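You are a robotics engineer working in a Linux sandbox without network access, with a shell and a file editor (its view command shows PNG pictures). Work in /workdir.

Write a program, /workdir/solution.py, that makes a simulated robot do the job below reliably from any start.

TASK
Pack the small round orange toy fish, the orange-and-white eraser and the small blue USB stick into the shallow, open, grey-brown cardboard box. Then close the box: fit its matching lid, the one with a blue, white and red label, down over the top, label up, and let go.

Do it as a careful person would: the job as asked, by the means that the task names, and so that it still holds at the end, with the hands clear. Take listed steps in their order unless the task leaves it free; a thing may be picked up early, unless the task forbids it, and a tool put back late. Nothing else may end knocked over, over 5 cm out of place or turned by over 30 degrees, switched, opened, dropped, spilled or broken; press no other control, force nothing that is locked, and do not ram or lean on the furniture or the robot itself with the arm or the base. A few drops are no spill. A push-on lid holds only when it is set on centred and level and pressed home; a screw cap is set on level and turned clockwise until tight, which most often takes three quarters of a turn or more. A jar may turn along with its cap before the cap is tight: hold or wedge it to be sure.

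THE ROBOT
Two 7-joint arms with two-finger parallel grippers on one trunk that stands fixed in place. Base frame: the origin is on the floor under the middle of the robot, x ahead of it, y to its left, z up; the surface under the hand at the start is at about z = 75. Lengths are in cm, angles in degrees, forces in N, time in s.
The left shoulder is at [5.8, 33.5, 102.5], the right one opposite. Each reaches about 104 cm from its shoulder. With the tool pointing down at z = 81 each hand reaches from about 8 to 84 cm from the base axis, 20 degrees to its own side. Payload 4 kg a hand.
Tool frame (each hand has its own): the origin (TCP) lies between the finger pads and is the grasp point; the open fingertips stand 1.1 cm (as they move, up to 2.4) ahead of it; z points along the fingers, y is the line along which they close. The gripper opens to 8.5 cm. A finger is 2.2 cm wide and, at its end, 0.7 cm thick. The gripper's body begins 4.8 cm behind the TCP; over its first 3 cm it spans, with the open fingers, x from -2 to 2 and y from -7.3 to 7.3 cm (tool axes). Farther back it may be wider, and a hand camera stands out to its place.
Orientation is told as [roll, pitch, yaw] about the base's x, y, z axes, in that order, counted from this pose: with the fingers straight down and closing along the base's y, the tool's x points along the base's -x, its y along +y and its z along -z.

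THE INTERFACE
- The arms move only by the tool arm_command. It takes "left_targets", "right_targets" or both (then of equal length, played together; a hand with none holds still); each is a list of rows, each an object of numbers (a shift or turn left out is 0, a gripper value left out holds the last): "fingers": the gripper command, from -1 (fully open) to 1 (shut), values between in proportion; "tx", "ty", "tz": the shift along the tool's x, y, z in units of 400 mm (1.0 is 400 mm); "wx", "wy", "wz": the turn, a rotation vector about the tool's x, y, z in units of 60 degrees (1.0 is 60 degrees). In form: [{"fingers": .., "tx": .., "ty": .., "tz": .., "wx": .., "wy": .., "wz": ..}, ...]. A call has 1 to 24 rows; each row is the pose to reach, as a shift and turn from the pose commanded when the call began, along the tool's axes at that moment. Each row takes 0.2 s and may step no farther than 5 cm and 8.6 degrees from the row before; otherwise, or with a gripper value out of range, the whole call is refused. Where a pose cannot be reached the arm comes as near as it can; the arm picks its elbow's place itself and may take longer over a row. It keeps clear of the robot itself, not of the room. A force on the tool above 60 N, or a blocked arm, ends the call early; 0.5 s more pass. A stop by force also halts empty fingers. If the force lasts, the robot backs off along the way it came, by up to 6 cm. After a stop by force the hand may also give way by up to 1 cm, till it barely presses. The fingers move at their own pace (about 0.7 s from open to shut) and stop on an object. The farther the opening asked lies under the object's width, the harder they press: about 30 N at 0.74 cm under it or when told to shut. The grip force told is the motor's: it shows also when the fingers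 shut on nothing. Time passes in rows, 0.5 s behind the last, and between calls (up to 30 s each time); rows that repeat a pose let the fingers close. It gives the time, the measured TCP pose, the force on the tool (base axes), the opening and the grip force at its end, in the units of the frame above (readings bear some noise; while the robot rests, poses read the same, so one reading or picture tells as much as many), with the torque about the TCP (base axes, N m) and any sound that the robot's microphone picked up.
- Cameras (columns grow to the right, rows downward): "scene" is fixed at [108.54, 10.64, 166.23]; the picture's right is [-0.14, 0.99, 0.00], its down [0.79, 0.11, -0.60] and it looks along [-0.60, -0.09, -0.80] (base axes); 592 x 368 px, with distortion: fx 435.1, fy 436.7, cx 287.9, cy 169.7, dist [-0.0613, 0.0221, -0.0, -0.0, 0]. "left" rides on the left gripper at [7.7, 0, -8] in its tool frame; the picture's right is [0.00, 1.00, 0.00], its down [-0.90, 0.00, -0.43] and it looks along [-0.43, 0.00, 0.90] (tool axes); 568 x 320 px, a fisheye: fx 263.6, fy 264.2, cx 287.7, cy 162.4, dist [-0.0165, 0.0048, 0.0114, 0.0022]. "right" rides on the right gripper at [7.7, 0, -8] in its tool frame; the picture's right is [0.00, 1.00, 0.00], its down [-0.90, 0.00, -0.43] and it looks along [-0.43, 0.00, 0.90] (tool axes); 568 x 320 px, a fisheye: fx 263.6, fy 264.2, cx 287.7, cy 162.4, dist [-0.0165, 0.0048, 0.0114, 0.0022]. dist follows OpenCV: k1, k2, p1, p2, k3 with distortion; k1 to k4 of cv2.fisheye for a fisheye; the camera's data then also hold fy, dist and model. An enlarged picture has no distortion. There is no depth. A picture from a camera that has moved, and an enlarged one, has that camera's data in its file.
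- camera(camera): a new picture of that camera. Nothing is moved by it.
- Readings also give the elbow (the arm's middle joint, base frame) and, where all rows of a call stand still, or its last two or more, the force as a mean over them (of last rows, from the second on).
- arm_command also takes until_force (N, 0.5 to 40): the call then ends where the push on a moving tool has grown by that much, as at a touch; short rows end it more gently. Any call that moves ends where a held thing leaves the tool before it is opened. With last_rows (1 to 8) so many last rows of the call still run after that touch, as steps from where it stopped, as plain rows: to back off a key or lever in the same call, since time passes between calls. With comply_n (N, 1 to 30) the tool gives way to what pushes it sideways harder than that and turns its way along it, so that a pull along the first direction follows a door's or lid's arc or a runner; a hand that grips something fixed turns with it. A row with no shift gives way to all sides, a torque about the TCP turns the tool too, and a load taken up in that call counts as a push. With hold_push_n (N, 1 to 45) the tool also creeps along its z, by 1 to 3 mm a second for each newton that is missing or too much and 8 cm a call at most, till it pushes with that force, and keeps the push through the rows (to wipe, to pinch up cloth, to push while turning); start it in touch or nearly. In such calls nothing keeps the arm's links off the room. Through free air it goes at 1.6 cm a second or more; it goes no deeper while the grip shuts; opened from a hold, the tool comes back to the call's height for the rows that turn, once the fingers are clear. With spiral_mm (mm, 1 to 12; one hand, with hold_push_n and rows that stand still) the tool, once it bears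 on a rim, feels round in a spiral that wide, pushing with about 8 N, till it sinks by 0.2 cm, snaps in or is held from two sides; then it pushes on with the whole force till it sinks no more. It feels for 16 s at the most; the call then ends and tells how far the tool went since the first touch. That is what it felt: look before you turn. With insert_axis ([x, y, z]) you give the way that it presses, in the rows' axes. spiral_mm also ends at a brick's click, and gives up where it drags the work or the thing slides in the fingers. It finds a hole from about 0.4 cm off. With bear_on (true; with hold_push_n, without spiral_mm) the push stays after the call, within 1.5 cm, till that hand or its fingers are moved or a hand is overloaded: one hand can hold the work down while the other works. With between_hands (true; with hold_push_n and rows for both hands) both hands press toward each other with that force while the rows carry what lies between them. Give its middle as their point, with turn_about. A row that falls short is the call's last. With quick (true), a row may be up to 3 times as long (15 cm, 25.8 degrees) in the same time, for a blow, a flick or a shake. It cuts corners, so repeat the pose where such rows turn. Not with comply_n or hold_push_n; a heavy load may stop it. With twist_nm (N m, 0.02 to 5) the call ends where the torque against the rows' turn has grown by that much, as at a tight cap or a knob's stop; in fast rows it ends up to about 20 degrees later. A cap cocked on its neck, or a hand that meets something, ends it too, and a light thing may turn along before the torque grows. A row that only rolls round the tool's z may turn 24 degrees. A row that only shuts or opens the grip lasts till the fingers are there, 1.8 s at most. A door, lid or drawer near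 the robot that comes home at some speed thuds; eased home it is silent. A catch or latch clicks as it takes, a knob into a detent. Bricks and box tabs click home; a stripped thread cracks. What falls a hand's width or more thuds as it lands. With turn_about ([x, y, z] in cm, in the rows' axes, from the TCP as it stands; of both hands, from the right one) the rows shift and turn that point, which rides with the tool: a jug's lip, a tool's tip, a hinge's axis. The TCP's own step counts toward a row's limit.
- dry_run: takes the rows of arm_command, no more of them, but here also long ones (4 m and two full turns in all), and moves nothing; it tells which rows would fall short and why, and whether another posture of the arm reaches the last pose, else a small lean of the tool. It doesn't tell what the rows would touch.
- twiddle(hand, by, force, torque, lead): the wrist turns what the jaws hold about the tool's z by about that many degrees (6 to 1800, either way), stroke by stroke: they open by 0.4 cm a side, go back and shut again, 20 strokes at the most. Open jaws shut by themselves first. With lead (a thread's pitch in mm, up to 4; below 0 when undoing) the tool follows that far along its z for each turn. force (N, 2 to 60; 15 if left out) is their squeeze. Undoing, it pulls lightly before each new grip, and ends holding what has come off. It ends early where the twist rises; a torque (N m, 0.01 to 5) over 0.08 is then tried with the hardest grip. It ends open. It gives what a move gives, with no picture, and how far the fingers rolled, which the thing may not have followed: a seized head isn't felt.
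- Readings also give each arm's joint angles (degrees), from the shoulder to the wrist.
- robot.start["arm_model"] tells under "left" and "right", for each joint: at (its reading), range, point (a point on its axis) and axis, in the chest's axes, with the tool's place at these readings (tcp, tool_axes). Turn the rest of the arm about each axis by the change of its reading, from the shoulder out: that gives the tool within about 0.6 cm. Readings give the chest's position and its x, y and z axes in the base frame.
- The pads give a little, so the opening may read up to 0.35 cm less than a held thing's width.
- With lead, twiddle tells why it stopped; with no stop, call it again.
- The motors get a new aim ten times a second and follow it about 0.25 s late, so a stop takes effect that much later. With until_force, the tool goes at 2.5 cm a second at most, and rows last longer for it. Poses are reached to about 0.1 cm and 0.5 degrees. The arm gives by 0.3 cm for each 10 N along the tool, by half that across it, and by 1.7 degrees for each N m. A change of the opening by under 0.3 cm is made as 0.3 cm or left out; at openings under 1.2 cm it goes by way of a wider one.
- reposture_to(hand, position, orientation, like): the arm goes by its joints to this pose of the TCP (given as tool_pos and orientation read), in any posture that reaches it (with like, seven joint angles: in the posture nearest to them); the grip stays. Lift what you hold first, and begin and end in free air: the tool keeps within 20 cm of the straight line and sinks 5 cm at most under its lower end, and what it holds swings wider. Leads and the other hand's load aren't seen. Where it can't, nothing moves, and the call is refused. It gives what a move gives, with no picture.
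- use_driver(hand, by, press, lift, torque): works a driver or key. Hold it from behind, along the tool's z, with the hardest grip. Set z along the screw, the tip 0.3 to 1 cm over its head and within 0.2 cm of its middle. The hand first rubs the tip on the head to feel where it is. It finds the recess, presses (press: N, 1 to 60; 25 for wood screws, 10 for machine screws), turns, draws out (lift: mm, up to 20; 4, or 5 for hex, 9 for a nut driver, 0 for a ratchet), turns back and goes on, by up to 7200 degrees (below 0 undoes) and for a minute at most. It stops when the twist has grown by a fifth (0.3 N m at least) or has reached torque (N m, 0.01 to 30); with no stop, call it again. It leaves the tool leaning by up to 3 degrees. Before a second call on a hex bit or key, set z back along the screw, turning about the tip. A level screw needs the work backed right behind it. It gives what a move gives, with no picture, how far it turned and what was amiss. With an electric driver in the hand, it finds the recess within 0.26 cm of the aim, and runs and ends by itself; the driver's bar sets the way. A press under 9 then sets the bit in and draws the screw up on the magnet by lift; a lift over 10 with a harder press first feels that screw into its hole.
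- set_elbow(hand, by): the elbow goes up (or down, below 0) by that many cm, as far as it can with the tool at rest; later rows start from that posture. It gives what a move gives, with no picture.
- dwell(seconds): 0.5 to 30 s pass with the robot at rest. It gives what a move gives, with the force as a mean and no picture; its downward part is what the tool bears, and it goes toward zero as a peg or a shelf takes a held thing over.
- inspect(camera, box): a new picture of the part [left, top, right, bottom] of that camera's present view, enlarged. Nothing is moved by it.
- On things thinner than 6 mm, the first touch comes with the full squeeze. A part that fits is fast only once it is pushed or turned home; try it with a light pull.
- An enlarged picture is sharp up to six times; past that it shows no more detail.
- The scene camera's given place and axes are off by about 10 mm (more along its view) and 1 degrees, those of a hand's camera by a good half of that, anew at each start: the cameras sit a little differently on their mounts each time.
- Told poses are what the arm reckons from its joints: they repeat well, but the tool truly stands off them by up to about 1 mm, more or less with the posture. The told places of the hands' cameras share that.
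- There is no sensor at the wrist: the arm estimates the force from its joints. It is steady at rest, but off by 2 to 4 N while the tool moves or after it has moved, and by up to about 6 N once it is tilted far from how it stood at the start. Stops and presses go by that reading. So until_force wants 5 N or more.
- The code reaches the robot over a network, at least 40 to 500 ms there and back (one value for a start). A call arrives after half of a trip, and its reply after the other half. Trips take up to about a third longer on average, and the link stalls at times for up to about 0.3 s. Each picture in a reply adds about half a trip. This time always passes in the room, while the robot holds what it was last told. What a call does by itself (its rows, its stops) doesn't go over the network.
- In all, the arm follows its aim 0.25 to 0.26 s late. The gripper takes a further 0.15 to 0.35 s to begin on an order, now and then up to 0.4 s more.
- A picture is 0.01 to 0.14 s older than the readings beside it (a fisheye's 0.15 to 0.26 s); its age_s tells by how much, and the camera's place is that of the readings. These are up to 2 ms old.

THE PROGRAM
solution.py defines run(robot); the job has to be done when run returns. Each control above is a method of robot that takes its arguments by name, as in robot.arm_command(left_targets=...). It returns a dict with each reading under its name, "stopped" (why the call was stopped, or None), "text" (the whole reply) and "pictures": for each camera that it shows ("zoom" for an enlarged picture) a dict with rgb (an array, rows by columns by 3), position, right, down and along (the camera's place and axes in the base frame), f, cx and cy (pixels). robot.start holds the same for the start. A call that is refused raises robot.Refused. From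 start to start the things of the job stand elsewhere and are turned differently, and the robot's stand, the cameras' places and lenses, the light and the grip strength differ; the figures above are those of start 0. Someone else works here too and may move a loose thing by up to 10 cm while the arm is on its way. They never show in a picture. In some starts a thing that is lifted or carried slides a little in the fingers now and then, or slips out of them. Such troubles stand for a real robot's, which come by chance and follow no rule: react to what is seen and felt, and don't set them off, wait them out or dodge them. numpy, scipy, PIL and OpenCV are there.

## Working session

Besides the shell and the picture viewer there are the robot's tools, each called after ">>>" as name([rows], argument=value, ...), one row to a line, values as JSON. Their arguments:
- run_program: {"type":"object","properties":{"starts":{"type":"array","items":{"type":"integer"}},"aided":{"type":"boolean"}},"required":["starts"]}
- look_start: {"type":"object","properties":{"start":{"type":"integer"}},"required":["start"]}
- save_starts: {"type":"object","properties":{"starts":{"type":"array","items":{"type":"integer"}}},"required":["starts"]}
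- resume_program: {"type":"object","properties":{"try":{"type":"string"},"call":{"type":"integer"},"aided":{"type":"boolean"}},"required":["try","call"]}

Start 0 reads:
t: 0.0
left_tool_pos: [52.99, 28.26, 100.82]
left_orientation: [0.0, -0.1, -0.1]
left_force: [0.0, 0.0, 0.0]
left_moment: [0.0, 0.0, 0.0]
left_width: 8.51
left_gripper_force: 0.1
left_joint angles: [-17.1, 28.4, -36.4, 82.0, 17.1, 75.0, 159.7]
left_elbow: [24.6, 39.4, 139.71]
right_tool_pos: [42.36, -17.74, 106.7]
right_orientation: [-0.1, -0.2, 0.2]
right_force: [0.0, 0.0, 0.0]
right_moment: [0.0, 0.0, 0.0]
right_width: 8.51
right_gripper_force: 0.1
right_joint angles: [-17.6, 19.4, -55.8, 88.0, 16.4, 81.1, 140.9]
right_elbow: [18.59, -37.81, 142.31]
chest position: [-0.0, 0.0, 102.48]
chest axes: [[1.0, 0.0, 0.0], [0.0, 1.0, 0.0], [0.0, 0.0, 1.0]]
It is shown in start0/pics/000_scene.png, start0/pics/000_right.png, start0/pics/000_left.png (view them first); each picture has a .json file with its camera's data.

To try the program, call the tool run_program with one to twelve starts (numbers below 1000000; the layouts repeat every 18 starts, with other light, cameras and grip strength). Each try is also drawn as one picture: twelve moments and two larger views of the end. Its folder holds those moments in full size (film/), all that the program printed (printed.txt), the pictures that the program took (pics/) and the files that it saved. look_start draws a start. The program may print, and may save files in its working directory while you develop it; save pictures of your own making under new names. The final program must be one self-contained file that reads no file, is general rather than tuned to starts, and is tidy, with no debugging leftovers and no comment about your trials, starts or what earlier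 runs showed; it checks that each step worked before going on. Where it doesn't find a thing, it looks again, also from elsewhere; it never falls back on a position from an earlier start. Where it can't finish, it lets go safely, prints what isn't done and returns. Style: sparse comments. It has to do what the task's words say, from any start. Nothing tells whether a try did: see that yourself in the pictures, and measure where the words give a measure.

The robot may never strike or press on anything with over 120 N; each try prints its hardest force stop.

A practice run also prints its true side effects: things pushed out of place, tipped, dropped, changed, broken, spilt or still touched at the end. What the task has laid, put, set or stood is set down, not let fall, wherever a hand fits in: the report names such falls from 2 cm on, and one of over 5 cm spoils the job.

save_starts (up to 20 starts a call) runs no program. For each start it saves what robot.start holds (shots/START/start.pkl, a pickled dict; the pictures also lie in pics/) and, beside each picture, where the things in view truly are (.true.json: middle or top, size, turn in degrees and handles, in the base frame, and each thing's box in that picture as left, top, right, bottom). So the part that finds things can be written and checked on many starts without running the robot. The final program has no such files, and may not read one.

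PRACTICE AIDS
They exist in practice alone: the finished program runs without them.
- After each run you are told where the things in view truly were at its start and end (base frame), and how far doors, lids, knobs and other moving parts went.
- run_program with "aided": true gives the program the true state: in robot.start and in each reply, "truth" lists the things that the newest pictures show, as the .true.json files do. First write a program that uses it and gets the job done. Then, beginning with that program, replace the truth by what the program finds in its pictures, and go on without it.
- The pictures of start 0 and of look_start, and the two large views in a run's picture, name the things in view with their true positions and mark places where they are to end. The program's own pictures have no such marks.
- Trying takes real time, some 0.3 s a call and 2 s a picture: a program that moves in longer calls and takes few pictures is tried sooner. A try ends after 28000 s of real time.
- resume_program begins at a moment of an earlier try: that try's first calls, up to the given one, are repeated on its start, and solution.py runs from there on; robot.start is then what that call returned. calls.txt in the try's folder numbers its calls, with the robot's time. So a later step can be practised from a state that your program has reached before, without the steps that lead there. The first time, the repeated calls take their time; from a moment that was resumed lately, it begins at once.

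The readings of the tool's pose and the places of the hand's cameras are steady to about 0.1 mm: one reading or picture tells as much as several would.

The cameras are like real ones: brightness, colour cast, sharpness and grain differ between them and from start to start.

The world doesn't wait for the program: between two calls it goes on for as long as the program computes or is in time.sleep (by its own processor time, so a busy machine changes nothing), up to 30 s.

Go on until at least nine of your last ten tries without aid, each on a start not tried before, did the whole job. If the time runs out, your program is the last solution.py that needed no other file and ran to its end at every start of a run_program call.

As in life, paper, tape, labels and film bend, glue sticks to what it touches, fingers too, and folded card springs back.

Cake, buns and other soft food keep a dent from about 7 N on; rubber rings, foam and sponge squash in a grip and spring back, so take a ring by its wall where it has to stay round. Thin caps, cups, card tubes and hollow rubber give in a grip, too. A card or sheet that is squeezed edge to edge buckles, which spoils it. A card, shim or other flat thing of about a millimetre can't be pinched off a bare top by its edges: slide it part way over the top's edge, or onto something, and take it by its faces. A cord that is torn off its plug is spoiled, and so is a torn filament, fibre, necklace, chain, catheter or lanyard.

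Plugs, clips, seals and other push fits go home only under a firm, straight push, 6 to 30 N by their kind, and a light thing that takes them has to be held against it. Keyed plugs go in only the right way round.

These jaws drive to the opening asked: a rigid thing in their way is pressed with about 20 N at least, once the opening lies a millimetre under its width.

```bash
cd /workdir; ls -laR . | head -50; cat start0/pics/*.json; nproc; free -g; python3 -V; pip list 2>/dev/null
```

```text
.:
total 16
drwxr-xr-x  4 agent agent 4096 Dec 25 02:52 .
drwxr-xr-x 22 root  root  4096 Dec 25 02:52 ..
drwxr-xr-x  2 agent agent 4096 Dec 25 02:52 pics
drwxr-xr-x  3 agent agent 4096 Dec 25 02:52 start0

./pics:
total 8
drwxr-xr-x 2 agent agent 4096 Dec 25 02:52 .
drwxr-xr-x 4 agent agent 4096 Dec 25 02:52 ..

./start0:
total 12
drwxr-xr-x 3 agent agent 4096 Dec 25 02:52 .
drwxr-xr-x 4 agent agent 4096 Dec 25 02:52 ..
drwxr-xr-x 2 agent agent 4096 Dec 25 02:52 pics

./start0/pics:
total 896
drwxr-xr-x 2 agent agent   4096 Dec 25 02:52 .
drwxr-xr-x 3 agent agent   4096 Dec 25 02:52 ..
-rw-r--r-- 1 agent agent    269 Jan  1  1970 000_left.json
-rw-r--r-- 1 agent agent 307140 Jan  1  1970 000_left.png
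-rw-r--r-- 1 agent agent    270 Jan  1  1970 000_right.json
-rw-r--r-- 1 agent agent 228091 Jan  1  1970 000_right.png
-rw-r--r-- 1 agent agent    271 Jan  1  1970 000_scene.json
-rw-r--r-- 1 agent agent 358679 Jan  1  1970 000_scene.png
{"position": [45.3, 28.27, 108.69], "right": [0.0034, 1.0, 0.0009], "down": [0.9017, -0.0034, 0.4324], "along": [0.4324, -0.0006, -0.9017], "f": 263.6, "cx": 287.7, "cy": 162.4, "fy": 264.2, "dist": [-0.0165, 0.0048, 0.0114, 0.0022], "model": "fisheye", "age_s": 0.234}{"position": [34.65, -17.8, 114.65], "right": [-0.0026, 1.0, -0.0017], "down": [0.9012, 0.003, 0.4335], "along": [0.4335, -0.0004, -0.9012], "f": 263.6, "cx": 287.7, "cy": 162.4, "fy": 264.2, "dist": [-0.0165, 0.0048, 0.0114, 0.0022], "model": "fisheye", "age_s": 0.177}{"position": [108.54, 10.64, 166.23], "right": [-0.1422, 0.9898, 0.0], "down": [0.7901, 0.1135, -0.6024], "along": [-0.5963, -0.0857, -0.7982], "f": 435.1, "cx": 287.9, "cy": 169.7, "fy": 436.7, "dist": [-0.0613, 0.0221, -0.0, -0.0, 0], "model": "radial", "age_s": 0.048}2
               total        used        free      shared  buff/cache   available
Mem:               3           0           3           0           0           3
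Swap:              0           0           0
Python 3.13.15
```

View /workdir/start0/pics/000_scene.png

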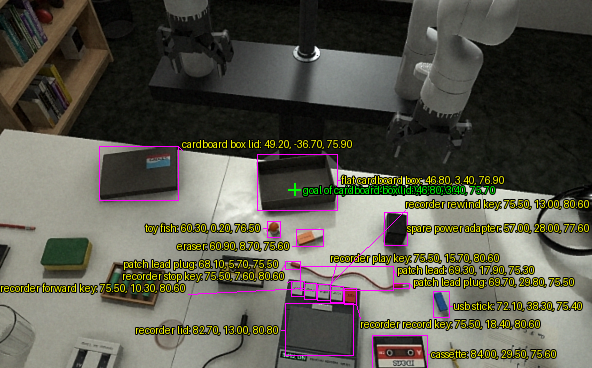

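View /workdir/start0/pics/000_right.png

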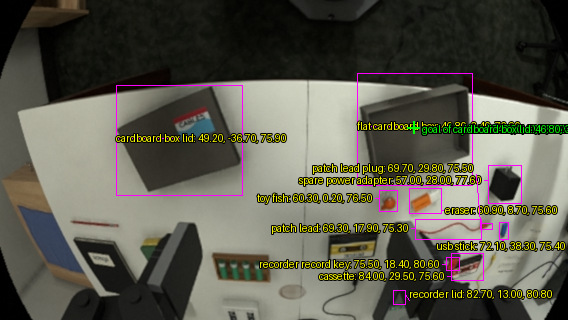

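View /workdir/start0/pics/000_left.png

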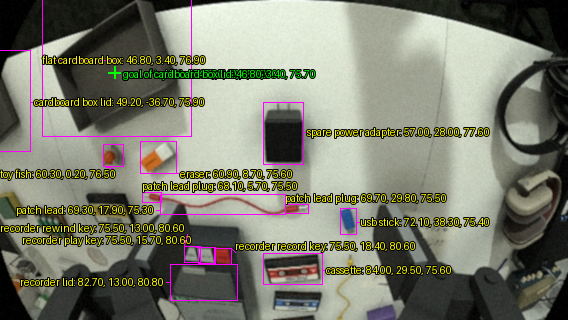

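>>> save_starts(starts=[0,1,2,3,4,5,6,7,8,9,10,11,12,13,14,15,16,17])

```text
shots/0: start.pkl, pics/000_scene.true.json, pics/000_right.true.json, pics/000_left.true.json
shots/1: start.pkl, pics/000_scene.true.json, pics/000_right.true.json, pics/000_left.true.json
shots/2: start.pkl, pics/000_scene.true.json, pics/000_right.true.json, pics/000_left.true.json
shots/3: start.pkl, pics/000_scene.true.json, pics/000_right.true.json, pics/000_left.true.json
shots/4: start.pkl, pics/000_scene.true.json, pics/000_right.true.json, pics/000_left.true.json
shots/5: start.pkl, pics/000_scene.true.json, pics/000_right.true.json, pics/000_left.true.json
shots/6: start.pkl, pics/000_scene.true.json, pics/000_right.true.json, pics/000_left.true.json
shots/7: start.pkl, pics/000_scene.true.json, pics/000_right.true.json, pics/000_left.true.json
shots/8: start.pkl, pics/000_scene.true.json, pics/000_right.true.json, pics/000_left.true.json
shots/9: start.pkl, pics/000_scene.true.json, pics/000_right.true.json, pics/000_left.true.json
shots/10: start.pkl, pics/000_scene.true.json, pics/000_right.true.json, pics/000_left.true.json
shots/11: start.pkl, pics/000_scene.true.json, pics/000_right.true.json, pics/000_left.true.json
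shots/12: start.pkl, pics/000_scene.true.json, pics/000_right.true.json, pics/000_left.true.json
shots/13: start.pkl, pics/000_scene.true.json, pics/000_right.true.json, pics/000_left.true.json
shots/14: start.pkl, pics/000_scene.true.json, pics/000_right.true.json, pics/000_left.true.json
shots/15: start.pkl, pics/000_scene.true.json, pics/000_right.true.json, pics/000_left.true.json
shots/16: start.pkl, pics/000_scene.true.json, pics/000_right.true.json, pics/000_left.true.json
shots/17: start.pkl, pics/000_scene.true.json, pics/000_right.true.json, pics/000_left.true.json
```

```bash
cd /workdir; ls -R shots/0; cat shots/0/pics/000_scene.true.json; echo; python3 -c "
import pickle,pprint
d=pickle.load(open('shots/0/start.pkl','rb'))
for k,v in d.items():
    if k=='pictures':
        for c,p in v.items():
            print(c,{a:(b if a!='rgb' else b.shape) for a,b in p.items()})
    else: print(k, v)
import numpy,scipy,cv2,PIL
print(numpy.__version__,scipy.__version__,cv2.__version__,PIL.__version__)
"; which gcc g++; python3 -c "import torch" ; python3 -c "import sklearn"; python3 -c "import matplotlib"
```

```text
shots/0:
pics
start.pkl

shots/0/pics:
000_left.json
000_left.png
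000_left.true.json
000_right.json
000_right.png
000_right.true.json
000_scene.json
000_scene.png
000_scene.true.json
{"time_s": 0.0, "things": [{"name": "toy fish", "centre": [60.3, 0.2, 76.5], "size": [2.9, 2.4, 3.0], "yaw": -140.0, "tilt": 0, "foot_top_z": [75.0, 78.0], "box": [267, 221, 280, 237]}, {"name": "flat cardboard box", "centre": [46.8, 3.4, 76.9], "size": [18.2, 12.2, 3.8], "yaw": 107.0, "tilt": 0, "foot_top_z": [75.0, 78.8], "box": [257, 154, 337, 210]}, {"name": "eraser", "centre": [60.9, 8.7, 75.6], "size": [6.2, 2.2, 1.2], "yaw": 120.0, "tilt": 0, "foot_top_z": [75.0, 76.2], "box": [296, 229, 323, 246]}, {"name": "usb stick", "centre": [72.1, 38.3, 75.4], "size": [1.8, 0.8, 4.0], "yaw": -70.0, "tilt": 90, "foot_top_z": [75.0, 75.8], "box": [433, 291, 449, 317]}, {"name": "cardboard box lid", "centre": [49.2, -36.7, 75.9], "size": [19.0, 13.0, 1.9], "yaw": 107.0, "tilt": 0, "foot_top_z": [75.0, 76.9], "box": [99, 146, 178, 200]}, {"name": "spare power adapter", "centre": [57.0, 28.0, 77.6], "size": [4.5, 5.5, 5.2], "yaw": -90.0, "tilt": 0, "foot_top_z": [75.0, 80.2], "box": [384, 212, 407, 245]}, {"name": "patch lead plug", "centre": [69.7, 29.8, 75.5], "size": [1.0, 1.0, 3.6], "yaw": -171.0, "tilt": 90, "foot_top_z": [75.0, 76.0], "box": [393, 283, 409, 288]}, {"name": "recorder record key", "centre": [75.5, 18.4, 80.6], "handles": [[75.5, 18.4, 80.9]], "moves": "slides", "axis": [0.0, 0.0, -1.0], "now": -0.0, "shut_open": [0.0, 0.3], "box": [344, 288, 356, 304]}, {"name": "patch lead", "centre": [69.3, 17.9, 75.3], "corners": [[70.0, 28.0, 75.5], [70.0, 28.0, 75.5], [68.5, 7.5, 75.5], [68.5, 7.5, 75.5]], "top_z": 75.5, "box": [300, 266, 393, 290]}, {"name": "recorder play key", "centre": [75.5, 15.7, 80.6], "handles": [[75.5, 15.7, 80.9]], "moves": "slides",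 "axis": [0.0, 0.0, -1.0], "now": -0.0, "shut_open": [0.0, 0.3], "box": [330, 286, 343, 302]}, {"name": "recorder rewind key", "centre": [75.5, 13.0, 80.6], "handles": [[75.5, 13.0, 80.9]], "moves": "slides", "axis": [0.0, 0.0, -1.0], "now": -0.0, "shut_open": [0.0, 0.3], "box": [317, 284, 330, 300]}, {"name": "recorder forward key", "centre": [75.5, 10.3, 80.6], "handles": [[75.5, 10.3, 80.9]], "moves": "slides", "axis": [0.0, 0.0, -1.0], "now": -0.0, "shut_open": [0.0, 0.3], "box": [304, 283, 316, 299]}, {"name": "recorder stop key", "centre": [75.5, 7.6, 80.6], "handles": [[75.5, 7.6, 80.9]], "moves": "slides", "axis": [0.0, 0.0, -1.0], "now": -0.0, "shut_open": [0.0, 0.3], "box": [291, 281, 304, 296]}, {"name": "patch lead plug", "centre": [68.1, 5.7, 75.5], "size": [1.0, 1.0, 3.6], "yaw": -11.0, "tilt": 90, "foot_top_z": [75.0, 76.0], "box": [285, 261, 300, 269]}, {"name": "recorder lid", "centre": [82.7, 13.0, 80.8], "handles": [[78.8, 13.0, 81.2]], "moves": "turns", "axis": [0.0, 1.0, 0.0], "pivot": [86.9, 13.0, 81.0], "now": -0.0, "shut_open": [0.0, 95.0], "box": [285, 303, 353, 355]}, {"name": "cassette", "centre": [84.0, 29.5, 75.6], "size": [10.0, 6.4, 1.2], "yaw": -82.0, "tilt": 0, "foot_top_z": [75.0, 76.2], "box": [372, 335, 427, 371]}]}
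stopped None
text t: 0.0
left_tool_pos: [52.99, 28.26, 100.82]
left_orientation: [0.0, -0.1, -0.1]
left_force: [0.0, 0.0, 0.0]
left_moment: [0.0, 0.0, 0.0]
left_width: 8.51
left_gripper_force: 0.1
left_joint angles: [-17.1, 28.4, -36.4, 82.0, 17.1, 75.0, 159.7]
left_elbow: [24.6, 39.4, 139.71]
right_tool_pos: [42.36, -17.74, 106.7]
right_orientation: [-0.1, -0.2, 0.2]
right_force: [0.0, 0.0, 0.0]
right_moment: [0.0, 0.0, 0.0]
right_width: 8.51
right_gripper_force: 0.1
right_joint angles: [-17.6, 19.4, -55.8, 88.0, 16.4, 81.1, 140.9]
right_elbow: [18.59, -37.81, 142.31]
chest position: [-0.0, 0.0, 102.48]
chest axes: [[1.0, 0.0, 0.0], [0.0, 1.0, 0.0], [0.0, 0.0, 1.0]]
t 0.0
left_tool_pos [52.99, 28.26, 100.82]
left_orientation [0.0, -0.1, -0.1]
left_force [0.0, 0.0, 0.0]
left_moment [0.0, 0.0, 0.0]
left_width 8.51
left_gripper_force 0.1
left_joint angles [-17.1, 28.4, -36.4, 82.0, 17.1, 75.0, 159.7]
left_elbow [24.6, 39.4, 139.71]
right_tool_pos [42.36, -17.74, 106.7]
right_orientation [-0.1, -0.2, 0.2]
right_force [0.0, 0.0, 0.0]
right_moment [0.0, 0.0, 0.0]
right_width 8.51
right_gripper_force 0.1
right_joint angles [-17.6, 19.4, -55.8, 88.0, 16.4, 81.1, 140.9]
right_elbow [18.59, -37.81, 142.31]
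chest position [-0.0, 0.0, 102.48]
chest axes [[1.0, 0.0, 0.0], [0.0, 1.0, 0.0], [0.0, 0.0, 1.0]]
scene {'position': array([108.54,  10.64, 166.23]), 'right': array([-0.1422,  0.9898,  0.    ]), 'down': array([ 0.7901,  0.1135, -0.6024]), 'along': array([-0.5963, -0.0857, -0.7982]), 'f': 435.1, 'cx': 287.9, 'cy': 169.7, 'fy': 436.7, 'dist': array([-0.0613,  0.0221, -0.    , -0.    ,  0.    ]), 'model': 'radial', 'age_s': 0.048, 'rgb': (368, 592, 3)}
right {'position': array([ 34.65, -17.8 , 114.65]), 'right': array([-0.0026,  1.    , -0.0017]), 'down': array([0.9012, 0.003 , 0.4335]), 'along': array([ 4.335e-01, -4.000e-04, -9.012e-01]), 'f': 263.6, 'cx': 287.7, 'cy': 162.4, 'fy': 264.2, 'dist': array([-0.0165,  0.0048,  0.0114,  0.0022]), 'model': 'fisheye', 'age_s': 0.177, 'rgb': (320, 568, 3)}
left {'position': array([ 45.3 ,  28.27, 108.69]), 'right': array([3.4e-03, 1.0e+00, 9.0e-04]), 'down': array([ 0.9017, -0.0034,  0.4324]), 'along': array([ 4.324e-01, -6.000e-04, -9.017e-01]), 'f': 263.6, 'cx': 287.7, 'cy': 162.4, 'fy': 264.2, 'dist': array([-0.0165,  0.0048,  0.0114,  0.0022]), 'model': 'fisheye', 'age_s': 0.234, 'rgb': (320, 568, 3)}
arm_model {'left': {'at': [-17.13, 28.4, -36.43, 82.05, 17.07, 74.99, 159.72], 'range': [[-175.0, 175.0], [-126.0, 126.0], [-175.0, 175.0], [2.0, 145.0], [-175.0, 175.0], [-117.0, 117.0], [-175.0, 175.0]], 'point': [[6.0, 33.0, -12.84], [5.84, 33.51, 0.0], [15.22, 37.07, 18.51], [24.61, 39.43, 37.19], [43.32, 31.83, 32.01], [52.92, 28.25, 29.29], [52.95, 28.24, 12.54]], 'axis': [[0.0, 0.0, -1.0], [-0.2945, 0.9557, 0.0], [0.4545, 0.14, 0.8797], [0.2623, 0.9227, -0.2824], [0.906, -0.3363, -0.2572], [0.3483, 0.9374, 0.0013], [0.0023, 0.0005, -1.0]], 'slides': [False, False, False, False, False, False, False], 'tcp': [52.98, 28.25, -1.66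], 'tool_axes': [[-1.0, 0.0019, -0.0023], [0.0019, 1.0, 0.0005], [0.0023, 0.0005, -1.0]]}, 'right': {'at': [-17.56, 19.42, -55.85, 88.04, 16.37, 81.06, 140.93], 'range': [[-175.0, 175.0], [-126.0, 126.0], [-175.0, 175.0], [2.0, 145.0], [-175.0, 175.0], [-117.0, 117.0], [-175.0, 175.0]], 'point': [[6.0, -33.0, -12.84], [5.84, -33.51, 0.0], [12.31, -36.23, 19.84], [18.61, -37.85, 39.86], [34.19, -24.32, 36.82], [42.28, -17.69, 35.18], [42.33, -17.71, 18.44]], 'axis': [[0.0, 0.0, 1.0], [0.3018, 0.9534, 0.0], [-0.3169, 0.1003, -0.9431], [-0.5747, 0.7708, 0.2751], [-0.7649, -0.6254, 0.1542], [-0.6334, 0.7738, -0.0036], [-0.0032, 0.002, 1.0]], 'slides': [False, False, False, False, False, False, False], 'tcp': [42.37, -17.73, 4.23], 'tool_axes': [[-1.0, -0.0039, -0.0032], [-0.0039, 1.0, -0.002], [0.0032, -0.002, -1.0]]}}
2.3.5 1.16.1 4.12.0 12.3.0which: no gcc in (/usr/local/sbin:/usr/local/bin:/usr/sbin:/usr/bin:/sbin:/bin)
which: no g++ in (/usr/local/sbin:/usr/local/bin:/usr/sbin:/usr/bin:/sbin:/bin)
Traceback (most recent call last):
  File "<string>", line 1, in <module>
    import torch
ModuleNotFoundError: No module named 'torch'
Traceback (most recent call last):
  File "<string>", line 1, in <module>
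    import sklearn
ModuleNotFoundError: No module named 'sklearn'
Traceback (most recent call last):
  File "<string>", line 1, in <module>
    import matplotlib
ModuleNotFoundError: No module named 'matplotlib'
```

```bash
cd /workdir; mkdir -p dev view; cat > dev/ov.py <<'E'
import pickle,json,numpy as np,cv2,glob
names=['toy fish','eraser','usb stick','flat cardboard box','cardboard box lid']
for s in range(18):
    d=pickle.load(open(f'shots/{s}/start.pkl','rb'))
    T={}
    for c in ['scene','left','right']:
        for t in json.load(open(f'shots/{s}/pics/000_{c}.true.json'))['things']:
            T.setdefault(t['name'],dict(t,c=''))['c']+=c[0]
    print(s,'L',d['left_tool_pos'],d['left_orientation'],'R',d['right_tool_pos'],d['right_orientation'],'cam',d['pictures']['scene']['position'],d['pictures']['scene']['f'],d['chest position'])
    for n in names:
        t=T.get(n)
        print('   ',n,t and (t['centre'],t['size'],t['yaw'],t['tilt'],t['foot_top_z'],t['c']))
    print('    others',[n for n in T if n not in names])
for k in range(3):
    ims=[]
    for s in range(6*k,6*k+6):
        im=cv2.imread(f'shots/{s}/pics/000_scene.png'); cv2.putText(im,str(s),(5,20),0,0.7,(0,255,255),2); ims.append(im)
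    cv2.imwrite(f'view/sc{k}.png',np.vstack([np.hstack(ims[i:i+2]) for i in (0,2,4)]))
E
python3 dev/ov.py
```

```text
0 L [52.99, 28.26, 100.82] [0.0, -0.1, -0.1] R [42.36, -17.74, 106.7] [-0.1, -0.2, 0.2] cam [108.54  10.64 166.23] 435.1 [-0.0, 0.0, 102.48]
    toy fish ([60.3, 0.2, 76.5], [2.9, 2.4, 3.0], -140.0, 0, [75.0, 78.0], 'slr')
    eraser ([60.9, 8.7, 75.6], [6.2, 2.2, 1.2], 120.0, 0, [75.0, 76.2], 'slr')
    usb stick ([72.1, 38.3, 75.4], [1.8, 0.8, 4.0], -70.0, 90, [75.0, 75.8], 'slr')
    flat cardboard box ([46.8, 3.4, 76.9], [18.2, 12.2, 3.8], 107.0, 0, [75.0, 78.8], 'slr')
    cardboard box lid ([49.2, -36.7, 75.9], [19.0, 13.0, 1.9], 107.0, 0, [75.0, 76.9], 'slr')
    others ['spare power adapter', 'patch lead plug', 'recorder record key', 'patch lead', 'recorder play key', 'recorder rewind key', 'recorder forward key', 'recorder stop key', 'recorder lid', 'cassette']
1 L [51.92, 16.07, 103.99] [0.0, 0.0, 0.0] R [48.61, -24.33, 100.18] [0.0, -0.1, -0.1] cam [100.82  48.85 152.97] 362.9 [0.0, 0.0, 102.49]
    toy fish ([57.6, 4.6, 76.5], [2.9, 2.4, 3.0], 180.0, 0, [75.0, 78.0], 'slr')
    eraser ([63.9, 11.4, 75.6], [6.2, 2.2, 1.2], -150.0, 0, [75.0, 76.2], 'slr')
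    usb stick ([72.1, 38.3, 75.4], [1.8, 0.8, 4.0], -70.0, 90, [75.0, 75.8], 'slr')
    flat cardboard box ([53.0, -11.5, 76.9], [18.2, 12.2, 3.8], 5.0, 0, [75.0, 78.8], 'slr')
    cardboard box lid ([49.2, -31.5, 75.9], [19.0, 13.0, 1.9], 131.0, 0, [75.0, 76.9], 'slr')
    others ['spare power adapter', 'recorder play key', 'recorder record key', 'recorder rewind key', 'patch lead', 'recorder forward key', 'patch lead plug', 'recorder stop key', 'rechargeable battery']
2 L [49.84, 21.72, 106.04] [0.1, -0.1, 0.0] R [42.72, -17.1, 108.88] [0.0, -0.1, -0.1] cam [101.81  47.56 140.65] 373.2 [0.0, -0.01, 102.48]
    toy fish ([42.6, 6.1, 76.5], [2.9, 2.4, 3.0], -103.0, 0, [75.0, 78.0], 'slr')
    eraser ([49.5, 22.5, 75.6], [6.2, 2.2, 1.2], -164.0, 0, [75.0, 76.2], 'slr')
    usb stick ([72.1, 28.3, 75.4], [1.8, 0.8, 4.0], -70.0, 90, [75.0, 75.8], 'slr')
    flat cardboard box ([49.9, -14.0, 76.9], [18.2, 12.2, 3.8], 42.0, 0, [75.0, 78.8], 'slr')
    cardboard box lid ([59.0, -37.8, 75.9], [19.0, 13.0, 1.9], -2.0, 0, [75.0, 76.9], 'slr')
    others ['spare power adapter', 'patch lead plug', 'recorder record key', 'patch lead', 'recorder play key', 'recorder rewind key', 'recorder forward key', 'recorder stop key', 'cassette']
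3 L [43.89, 13.46, 105.99] [0.0, 0.0, -0.1] R [48.79, -23.9, 100.97] [0.0, 0.0, -0.2] cam [109.92  24.   162.13] 383.6 [-0.01, -0.01, 102.46]
    toy fish ([47.1, 35.3, 76.5], [2.9, 2.4, 3.0], 116.0, 0, [75.0, 78.0], 'slr')
    eraser ([60.3, 1.6, 75.6], [6.2, 2.2, 1.2], 91.0, 0, [75.0, 76.2], 'slr')
    usb stick ([72.1, 38.3, 75.4], [1.8, 0.8, 4.0], -70.0, 90, [75.0, 75.8], 'slr')
    flat cardboard box ([49.3, -19.3, 76.9], [18.2, 12.2, 3.8], -101.0, 0, [75.0, 78.8], 'slr')
    cardboard box lid ([51.0, -40.8, 75.9], [19.0, 13.0, 1.9], -24.0, 0, [75.0, 76.9], 'slr')
    others ['spare power adapter', 'rechargeable battery', 'cassette', 'wooden tray', 'patch lead plug', 'patch lead', 'recorder rewind key', 'recorder play key']
4 L [37.54, 2.43, 102.7] [0.0, -0.1, 0.0] R [39.95, -36.87, 109.61] [0.0, -0.1, -0.1] cam [ 92.41 -79.11 160.22] 323.1 [-0.0, 0.01, 102.49]
    toy fish ([47.6, -3.1, 76.5], [2.9, 2.4, 3.0], 120.0, 0, [75.0, 78.0], 'slr')
    eraser ([63.4, -10.0, 75.6], [6.2, 2.2, 1.2], -13.0, 0, [75.0, 76.2], 'slr')
    usb stick ([77.1, 28.3, 75.4], [1.8, 0.8, 4.0], -70.0, 90, [75.0, 75.8], 'slr')
    flat cardboard box ([57.6, -28.4, 76.9], [18.2, 12.2, 3.8], 126.0, 0, [75.0, 78.8], 'slr')
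    cardboard box lid ([63.7, -57.1, 75.9], [19.0, 13.0, 1.9], 87.0, 0, [75.0, 76.9], 'slr')
    others ['spare power adapter']
5 L [50.15, 20.9, 101.63] [0.0, 0.0, 0.0] R [47.56, -26.38, 108.47] [0.0, 0.0, -0.1] cam [101.44  27.14 158.3 ] 378.8 [-0.01, -0.01, 102.48]
    toy fish ([54.9, 0.3, 76.5], [2.9, 2.4, 3.0], -166.0, 0, [75.0, 78.0], 'slr')
    eraser ([63.4, 27.8, 75.6], [6.2, 2.2, 1.2], 24.0, 0, [75.0, 76.2], 'slr')
    usb stick ([72.1, 28.3, 75.4], [1.8, 0.8, 4.0], -70.0, 90, [75.0, 75.8], 'slr')
    flat cardboard box ([54.3, -17.4, 76.9], [18.2, 12.2, 3.8], 179.0, 0, [75.0, 78.8], 'slr')
    cardboard box lid ([51.0, -37.2, 75.9], [19.0, 13.0, 1.9], 5.0, 0, [75.0, 76.9], 'slr')
    others ['spare power adapter', 'patch lead plug', 'patch lead', 'recorder record key', 'recorder play key', 'recorder rewind key', 'recorder forward key', 'recorder stop key', 'cassette', 'recorder lid']
6 L [43.44, 15.04, 106.05] [0.0, 0.0, 0.0] R [46.49, -28.24, 105.95] [0.0, -0.1, -0.1] cam [107.97  23.68 166.79] 397.6 [0.01, 0.01, 102.47]
    toy fish ([63.5, 24.8, 76.5], [2.9, 2.4, 3.0], -15.0, 0, [75.0, 78.0], 'slr')
    eraser ([55.6, 11.5, 75.6], [6.2, 2.2, 1.2], -10.0, 0, [75.0, 76.2], 'slr')
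    usb stick ([77.1, 28.3, 75.4], [1.8, 0.8, 4.0], -70.0, 90, [75.0, 75.8], 'slr')
    flat cardboard box ([59.4, -16.4, 76.9], [18.2, 12.2, 3.8], 83.0, 0, [75.0, 78.8], 'slr')
    cardboard box lid ([51.4, -60.3, 75.9], [19.0, 13.0, 1.9], 107.0, 0, [75.0, 76.9], 'slr')
    others ['spare power adapter', 'patch lead plug', 'patch lead', 'cassette']
7 L [50.1, 21.02, 103.22] [0.0, 0.0, 0.0] R [44.75, -10.68, 105.27] [0.1, -0.1, -0.1] cam [ 99.16  36.22 157.53] 371.6 [-0.01, -0.0, 102.49]
    toy fish ([41.5, 24.7, 76.5], [2.9, 2.4, 3.0], -99.0, 0, [75.0, 78.0], 'slr')
    eraser ([48.8, 23.6, 75.6], [6.2, 2.2, 1.2], -135.0, 0, [75.0, 76.2], 'slr')
    usb stick ([72.1, 33.3, 75.4], [1.8, 0.8, 4.0], -70.0, 90, [75.0, 75.8], 'slr')
    flat cardboard box ([52.7, -5.2, 76.9], [18.2, 12.2, 3.8], -136.0, 0, [75.0, 78.8], 'slr')
    cardboard box lid ([52.7, -30.7, 75.9], [19.0, 13.0, 1.9], -51.0, 0, [75.0, 76.9], 'slr')
    others ['spare power adapter', 'patch lead plug', 'recorder record key', 'patch lead', 'recorder play key', 'recorder rewind key', 'recorder forward key', 'recorder stop key', 'cassette', 'recorder lid']
8 L [46.87, 27.48, 108.99] [0.0, 0.0, 0.0] R [44.39, -11.87, 106.82] [0.0, 0.0, 0.0] cam [106.07  17.6  167.38] 439.8 [0.01, 0.01, 102.47]
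    toy fish ([54.8, 31.0, 76.5], [2.9, 2.4, 3.0], -122.0, 0, [75.0, 78.0], 'slr')
    eraser ([58.3, 13.3, 75.6], [6.2, 2.2, 1.2], -30.0, 0, [75.0, 76.2], 'slr')
    usb stick ([72.1, 33.3, 75.4], [1.8, 0.8, 4.0], -70.0, 90, [75.0, 75.8], 'slr')
    flat cardboard box ([58.3, -0.6, 76.9], [18.2, 12.2, 3.8], 79.0, 0, [75.0, 78.8], 'slr')
    cardboard box lid ([54.3, -45.2, 75.9], [19.0, 13.0, 1.9], 46.0, 0, [75.0, 76.9], 'slr')
    others ['spare power adapter', 'patch lead plug', 'cassette', 'recorder record key', 'patch lead', 'recorder stop key', 'recorder play key', 'recorder forward key', 'recorder rewind key']
9 L [48.19, 25.1, 108.51] [0.0, 0.0, 0.0] R [44.57, -11.37, 107.02] [0.1, -0.1, 0.0] cam [ 89.34 -78.96 181.25] 492.6 [0.01, -0.0, 102.48]
    toy fish ([60.6, 30.1, 76.5], [2.9, 2.4, 3.0], 130.0, 0, [75.0, 78.0], 'slr')
    eraser ([55.3, 11.0, 75.6], [6.2, 2.2, 1.2], -131.0, 0, [75.0, 76.2], 'slr')
    usb stick ([72.1, 33.3, 75.4], [1.8, 0.8, 4.0], -70.0, 90, [75.0, 75.8], 'slr')
    flat cardboard box ([54.5, -2.3, 76.9], [18.2, 12.2, 3.8], 5.0, 0, [75.0, 78.8], 'slr')
    cardboard box lid ([48.4, -26.5, 75.9], [19.0, 13.0, 1.9], -45.0, 0, [75.0, 76.9], 'slr')
    others ['spare power adapter', 'patch lead plug', 'recorder record key', 'patch lead', 'cassette', 'recorder play key', 'recorder rewind key', 'recorder stop key', 'recorder forward key']
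10 L [51.58, 17.12, 102.62] [0.0, 0.0, 0.0] R [48.1, -25.24, 106.1] [0.0, 0.0, 0.1] cam [ 98.61  21.18 167.45] 383.2 [0.01, -0.0, 102.48]
    toy fish ([58.2, 4.4, 76.5], [2.9, 2.4, 3.0], 135.0, 0, [75.0, 78.0], 'slr')
    eraser ([42.9, 20.9, 75.6], [6.2, 2.2, 1.2], -5.0, 0, [75.0, 76.2], 'slr')
    usb stick ([67.1, 38.3, 75.4], [1.8, 0.8, 4.0], -70.0, 90, [75.0, 75.8], 'slr')
    flat cardboard box ([45.5, -16.8, 76.9], [18.2, 12.2, 3.8], -51.0, 0, [75.0, 78.8], 'slr')
    cardboard box lid ([53.1, -40.4, 75.9], [19.0, 13.0, 1.9], 174.0, 0, [75.0, 76.9], 'slr')
    others ['spare power adapter', 'recorder record key', 'recorder play key', 'recorder rewind key', 'recorder forward key', 'patch lead', 'recorder stop key', 'patch lead plug', 'recorder lid', 'cassette']
11 L [49.53, 22.27, 101.45] [0.0, 0.1, 0.0] R [43.21, -15.72, 106.94] [0.0, 0.1, 0.0] cam [106.82  43.55 149.19] 367.6 [0.0, 0.01, 102.46]
    toy fish ([54.2, 13.9, 76.5], [2.9, 2.4, 3.0], -32.0, 0, [75.0, 78.0], 'slr')
    eraser ([47.3, 28.9, 75.6], [6.2, 2.2, 1.2], 29.0, 0, [75.0, 76.2], 'slr')
    usb stick ([72.1, 38.3, 75.4], [1.8, 0.8, 4.0], -70.0, 90, [75.0, 75.8], 'slr')
    flat cardboard box ([50.6, -5.6, 76.9], [18.2, 12.2, 3.8], -81.0, 0, [75.0, 78.8], 'slr')
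    cardboard box lid ([49.8, -28.6, 75.9], [19.0, 13.0, 1.9], -171.0, 0, [75.0, 76.9], 'slr')
    others ['spare power adapter', 'patch lead', 'recorder record key', 'patch lead plug', 'recorder play key', 'recorder rewind key', 'recorder forward key', 'recorder stop key', 'recorder lid', 'cassette']
12 L [49.77, 21.89, 104.96] [0.0, 0.0, 0.2] R [48.62, -24.34, 100.97] [0.0, 0.0, -0.1] cam [100.84   6.51 168.94] 472.7 [-0.02, -0.01, 102.48]
    toy fish ([46.0, 20.3, 76.5], [2.9, 2.4, 3.0], 127.0, 0, [75.0, 78.0], 'slr')
    eraser ([43.8, 10.9, 75.6], [6.2, 2.2, 1.2], 165.0, 0, [75.0, 76.2], 'slr')
    usb stick ([67.1, 38.3, 75.4], [1.8, 0.8, 4.0], -70.0, 90, [75.0, 75.8], 'slr')
    flat cardboard box ([49.2, -8.1, 76.9], [18.2, 12.2, 3.8], -25.0, 0, [75.0, 78.8], 'slr')
    cardboard box lid ([49.5, -35.7, 75.9], [19.0, 13.0, 1.9], -111.0, 0, [75.0, 76.9], 'slr')
    others ['spare power adapter', 'recorder record key', 'recorder play key', 'recorder rewind key', 'patch lead', 'patch lead plug', 'recorder forward key', 'rechargeable battery', 'recorder stop key']
13 L [50.29, 20.57, 103.7] [0.0, 0.0, 0.0] R [42.28, -18.04, 108.7] [0.0, 0.0, 0.0] cam [ 99.81  -2.52 169.62] 461.4 [-0.0, -0.0, 102.48]
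    toy fish ([48.5, 8.8, 76.5], [2.9, 2.4, 3.0], -81.0, 0, [75.0, 78.0], 'slr')
    eraser ([58.7, -4.7, 75.6], [6.2, 2.2, 1.2], 92.0, 0, [75.0, 76.2], 'slr')
    usb stick ([67.1, 33.3, 75.4], [1.8, 0.8, 4.0], -70.0, 90, [75.0, 75.8], 'slr')
    flat cardboard box ([41.3, -6.3, 76.9], [18.2, 12.2, 3.8], -74.0, 0, [75.0, 78.8], 'slr')
    cardboard box lid ([52.3, -40.9, 75.9], [19.0, 13.0, 1.9], -80.0, 0, [75.0, 76.9], 'slr')
    others ['spare power adapter', 'recorder record key', 'patch lead plug', 'recorder play key', 'patch lead', 'recorder rewind key', 'recorder forward key', 'recorder stop key', 'recorder lid', 'cassette']
14 L [43.93, 13.62, 105.08] [0.0, 0.0, 0.0] R [41.1, -20.53, 110.66] [0.0, -0.1, 0.0] cam [ 77.11 -91.08 145.1 ] 366.6 [0.01, 0.01, 102.48]
    toy fish ([52.5, 12.7, 76.5], [2.9, 2.4, 3.0], -23.0, 0, [75.0, 78.0], 'slr')
    eraser ([42.9, 5.7, 75.6], [6.2, 2.2, 1.2], -10.0, 0, [75.0, 76.2], 'slr')
    usb stick ([72.1, 33.3, 75.4], [1.8, 0.8, 4.0], -70.0, 90, [75.0, 75.8], 'slr')
    flat cardboard box ([56.4, -17.7, 76.9], [18.2, 12.2, 3.8], 52.0, 0, [75.0, 78.8], 'slr')
    cardboard box lid ([47.5, -50.2, 75.9], [19.0, 13.0, 1.9], -85.0, 0, [75.0, 76.9], 'slr')
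    others ['spare power adapter', 'patch lead', 'recorder record key', 'recorder play key', 'patch lead plug', 'recorder rewind key', 'recorder forward key', 'recorder stop key']
15 L [51.92, 16.01, 101.42] [-0.1, -0.1, 0.0] R [50.19, -20.87, 103.15] [0.0, 0.0, 0.0] cam [109.48 -32.53 163.54] 400.3 [-0.01, -0.0, 102.49]
    toy fish ([50.4, 15.9, 76.5], [2.9, 2.4, 3.0], -103.0, 0, [75.0, 78.0], 'slr')
    eraser ([43.2, 23.6, 75.6], [6.2, 2.2, 1.2], 90.0, 0, [75.0, 76.2], 'slr')
    usb stick ([72.1, 28.3, 75.4], [1.8, 0.8, 4.0], -70.0, 90, [75.0, 75.8], 'slr')
    flat cardboard box ([48.1, -8.7, 76.9], [18.2, 12.2, 3.8], 59.0, 0, [75.0, 78.8], 'slr')
    cardboard box lid ([54.2, -45.6, 75.9], [19.0, 13.0, 1.9], 123.0, 0, [75.0, 76.9], 'slr')
    others ['spare power adapter', 'patch lead plug', 'recorder record key', 'patch lead', 'recorder play key', 'recorder rewind key', 'recorder forward key', 'cassette', 'recorder stop key', 'recorder lid']
16 L [49.01, 23.51, 102.83] [0.0, 0.0, 0.0] R [42.57, -17.33, 110.8] [-0.1, 0.1, 0.0] cam [110.94 -42.21 158.13] 379.6 [0.0, 0.01, 102.47]
    toy fish ([62.7, -8.3, 76.5], [2.9, 2.4, 3.0], 83.0, 0, [75.0, 78.0], 'slr')
    eraser ([55.4, 33.9, 75.6], [6.2, 2.2, 1.2], 57.0, 0, [75.0, 76.2], 'slr')
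    usb stick ([72.1, 33.3, 75.4], [1.8, 0.8, 4.0], -70.0, 90, [75.0, 75.8], 'slr')
    flat cardboard box ([55.4, 5.5, 76.9], [18.2, 12.2, 3.8], 176.0, 0, [75.0, 78.8], 'slr')
    cardboard box lid ([57.5, -45.6, 75.9], [19.0, 13.0, 1.9], 3.0, 0, [75.0, 76.9], 'slr')
    others ['spare power adapter', 'patch lead plug', 'patch lead', 'recorder record key', 'recorder play key', 'recorder rewind key', 'recorder forward key', 'recorder stop key', 'recorder lid', 'cassette']
17 L [53.62, 8.87, 102.3] [0.0, 0.0, 0.0] R [50.4, -37.29, 104.26] [-0.1, 0.0, -0.2] cam [ 93.2   52.66 150.94] 370.9 [0.02, -0.0, 102.46]
    toy fish ([43.8, 9.3, 76.5], [2.9, 2.4, 3.0], -25.0, 0, [75.0, 78.0], 'slr')
    eraser ([57.5, -3.0, 75.6], [6.2, 2.2, 1.2], 88.0, 0, [75.0, 76.2], 'slr')
    usb stick ([72.1, 33.3, 75.4], [1.8, 0.8, 4.0], -70.0, 90, [75.0, 75.8], 'slr')
    flat cardboard box ([54.1, -18.5, 76.9], [18.2, 12.2, 3.8], 93.0, 0, [75.0, 78.8], 'slr')
    cardboard box lid ([45.9, -43.7, 75.9], [19.0, 13.0, 1.9], -92.0, 0, [75.0, 76.9], 'slr')
    others ['spare power adapter', 'recorder rewind key', 'recorder play key', 'recorder forward key', 'recorder record key', 'patch lead plug', 'recorder stop key', 'patch lead', 'recorder lid', 'cassette']
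```

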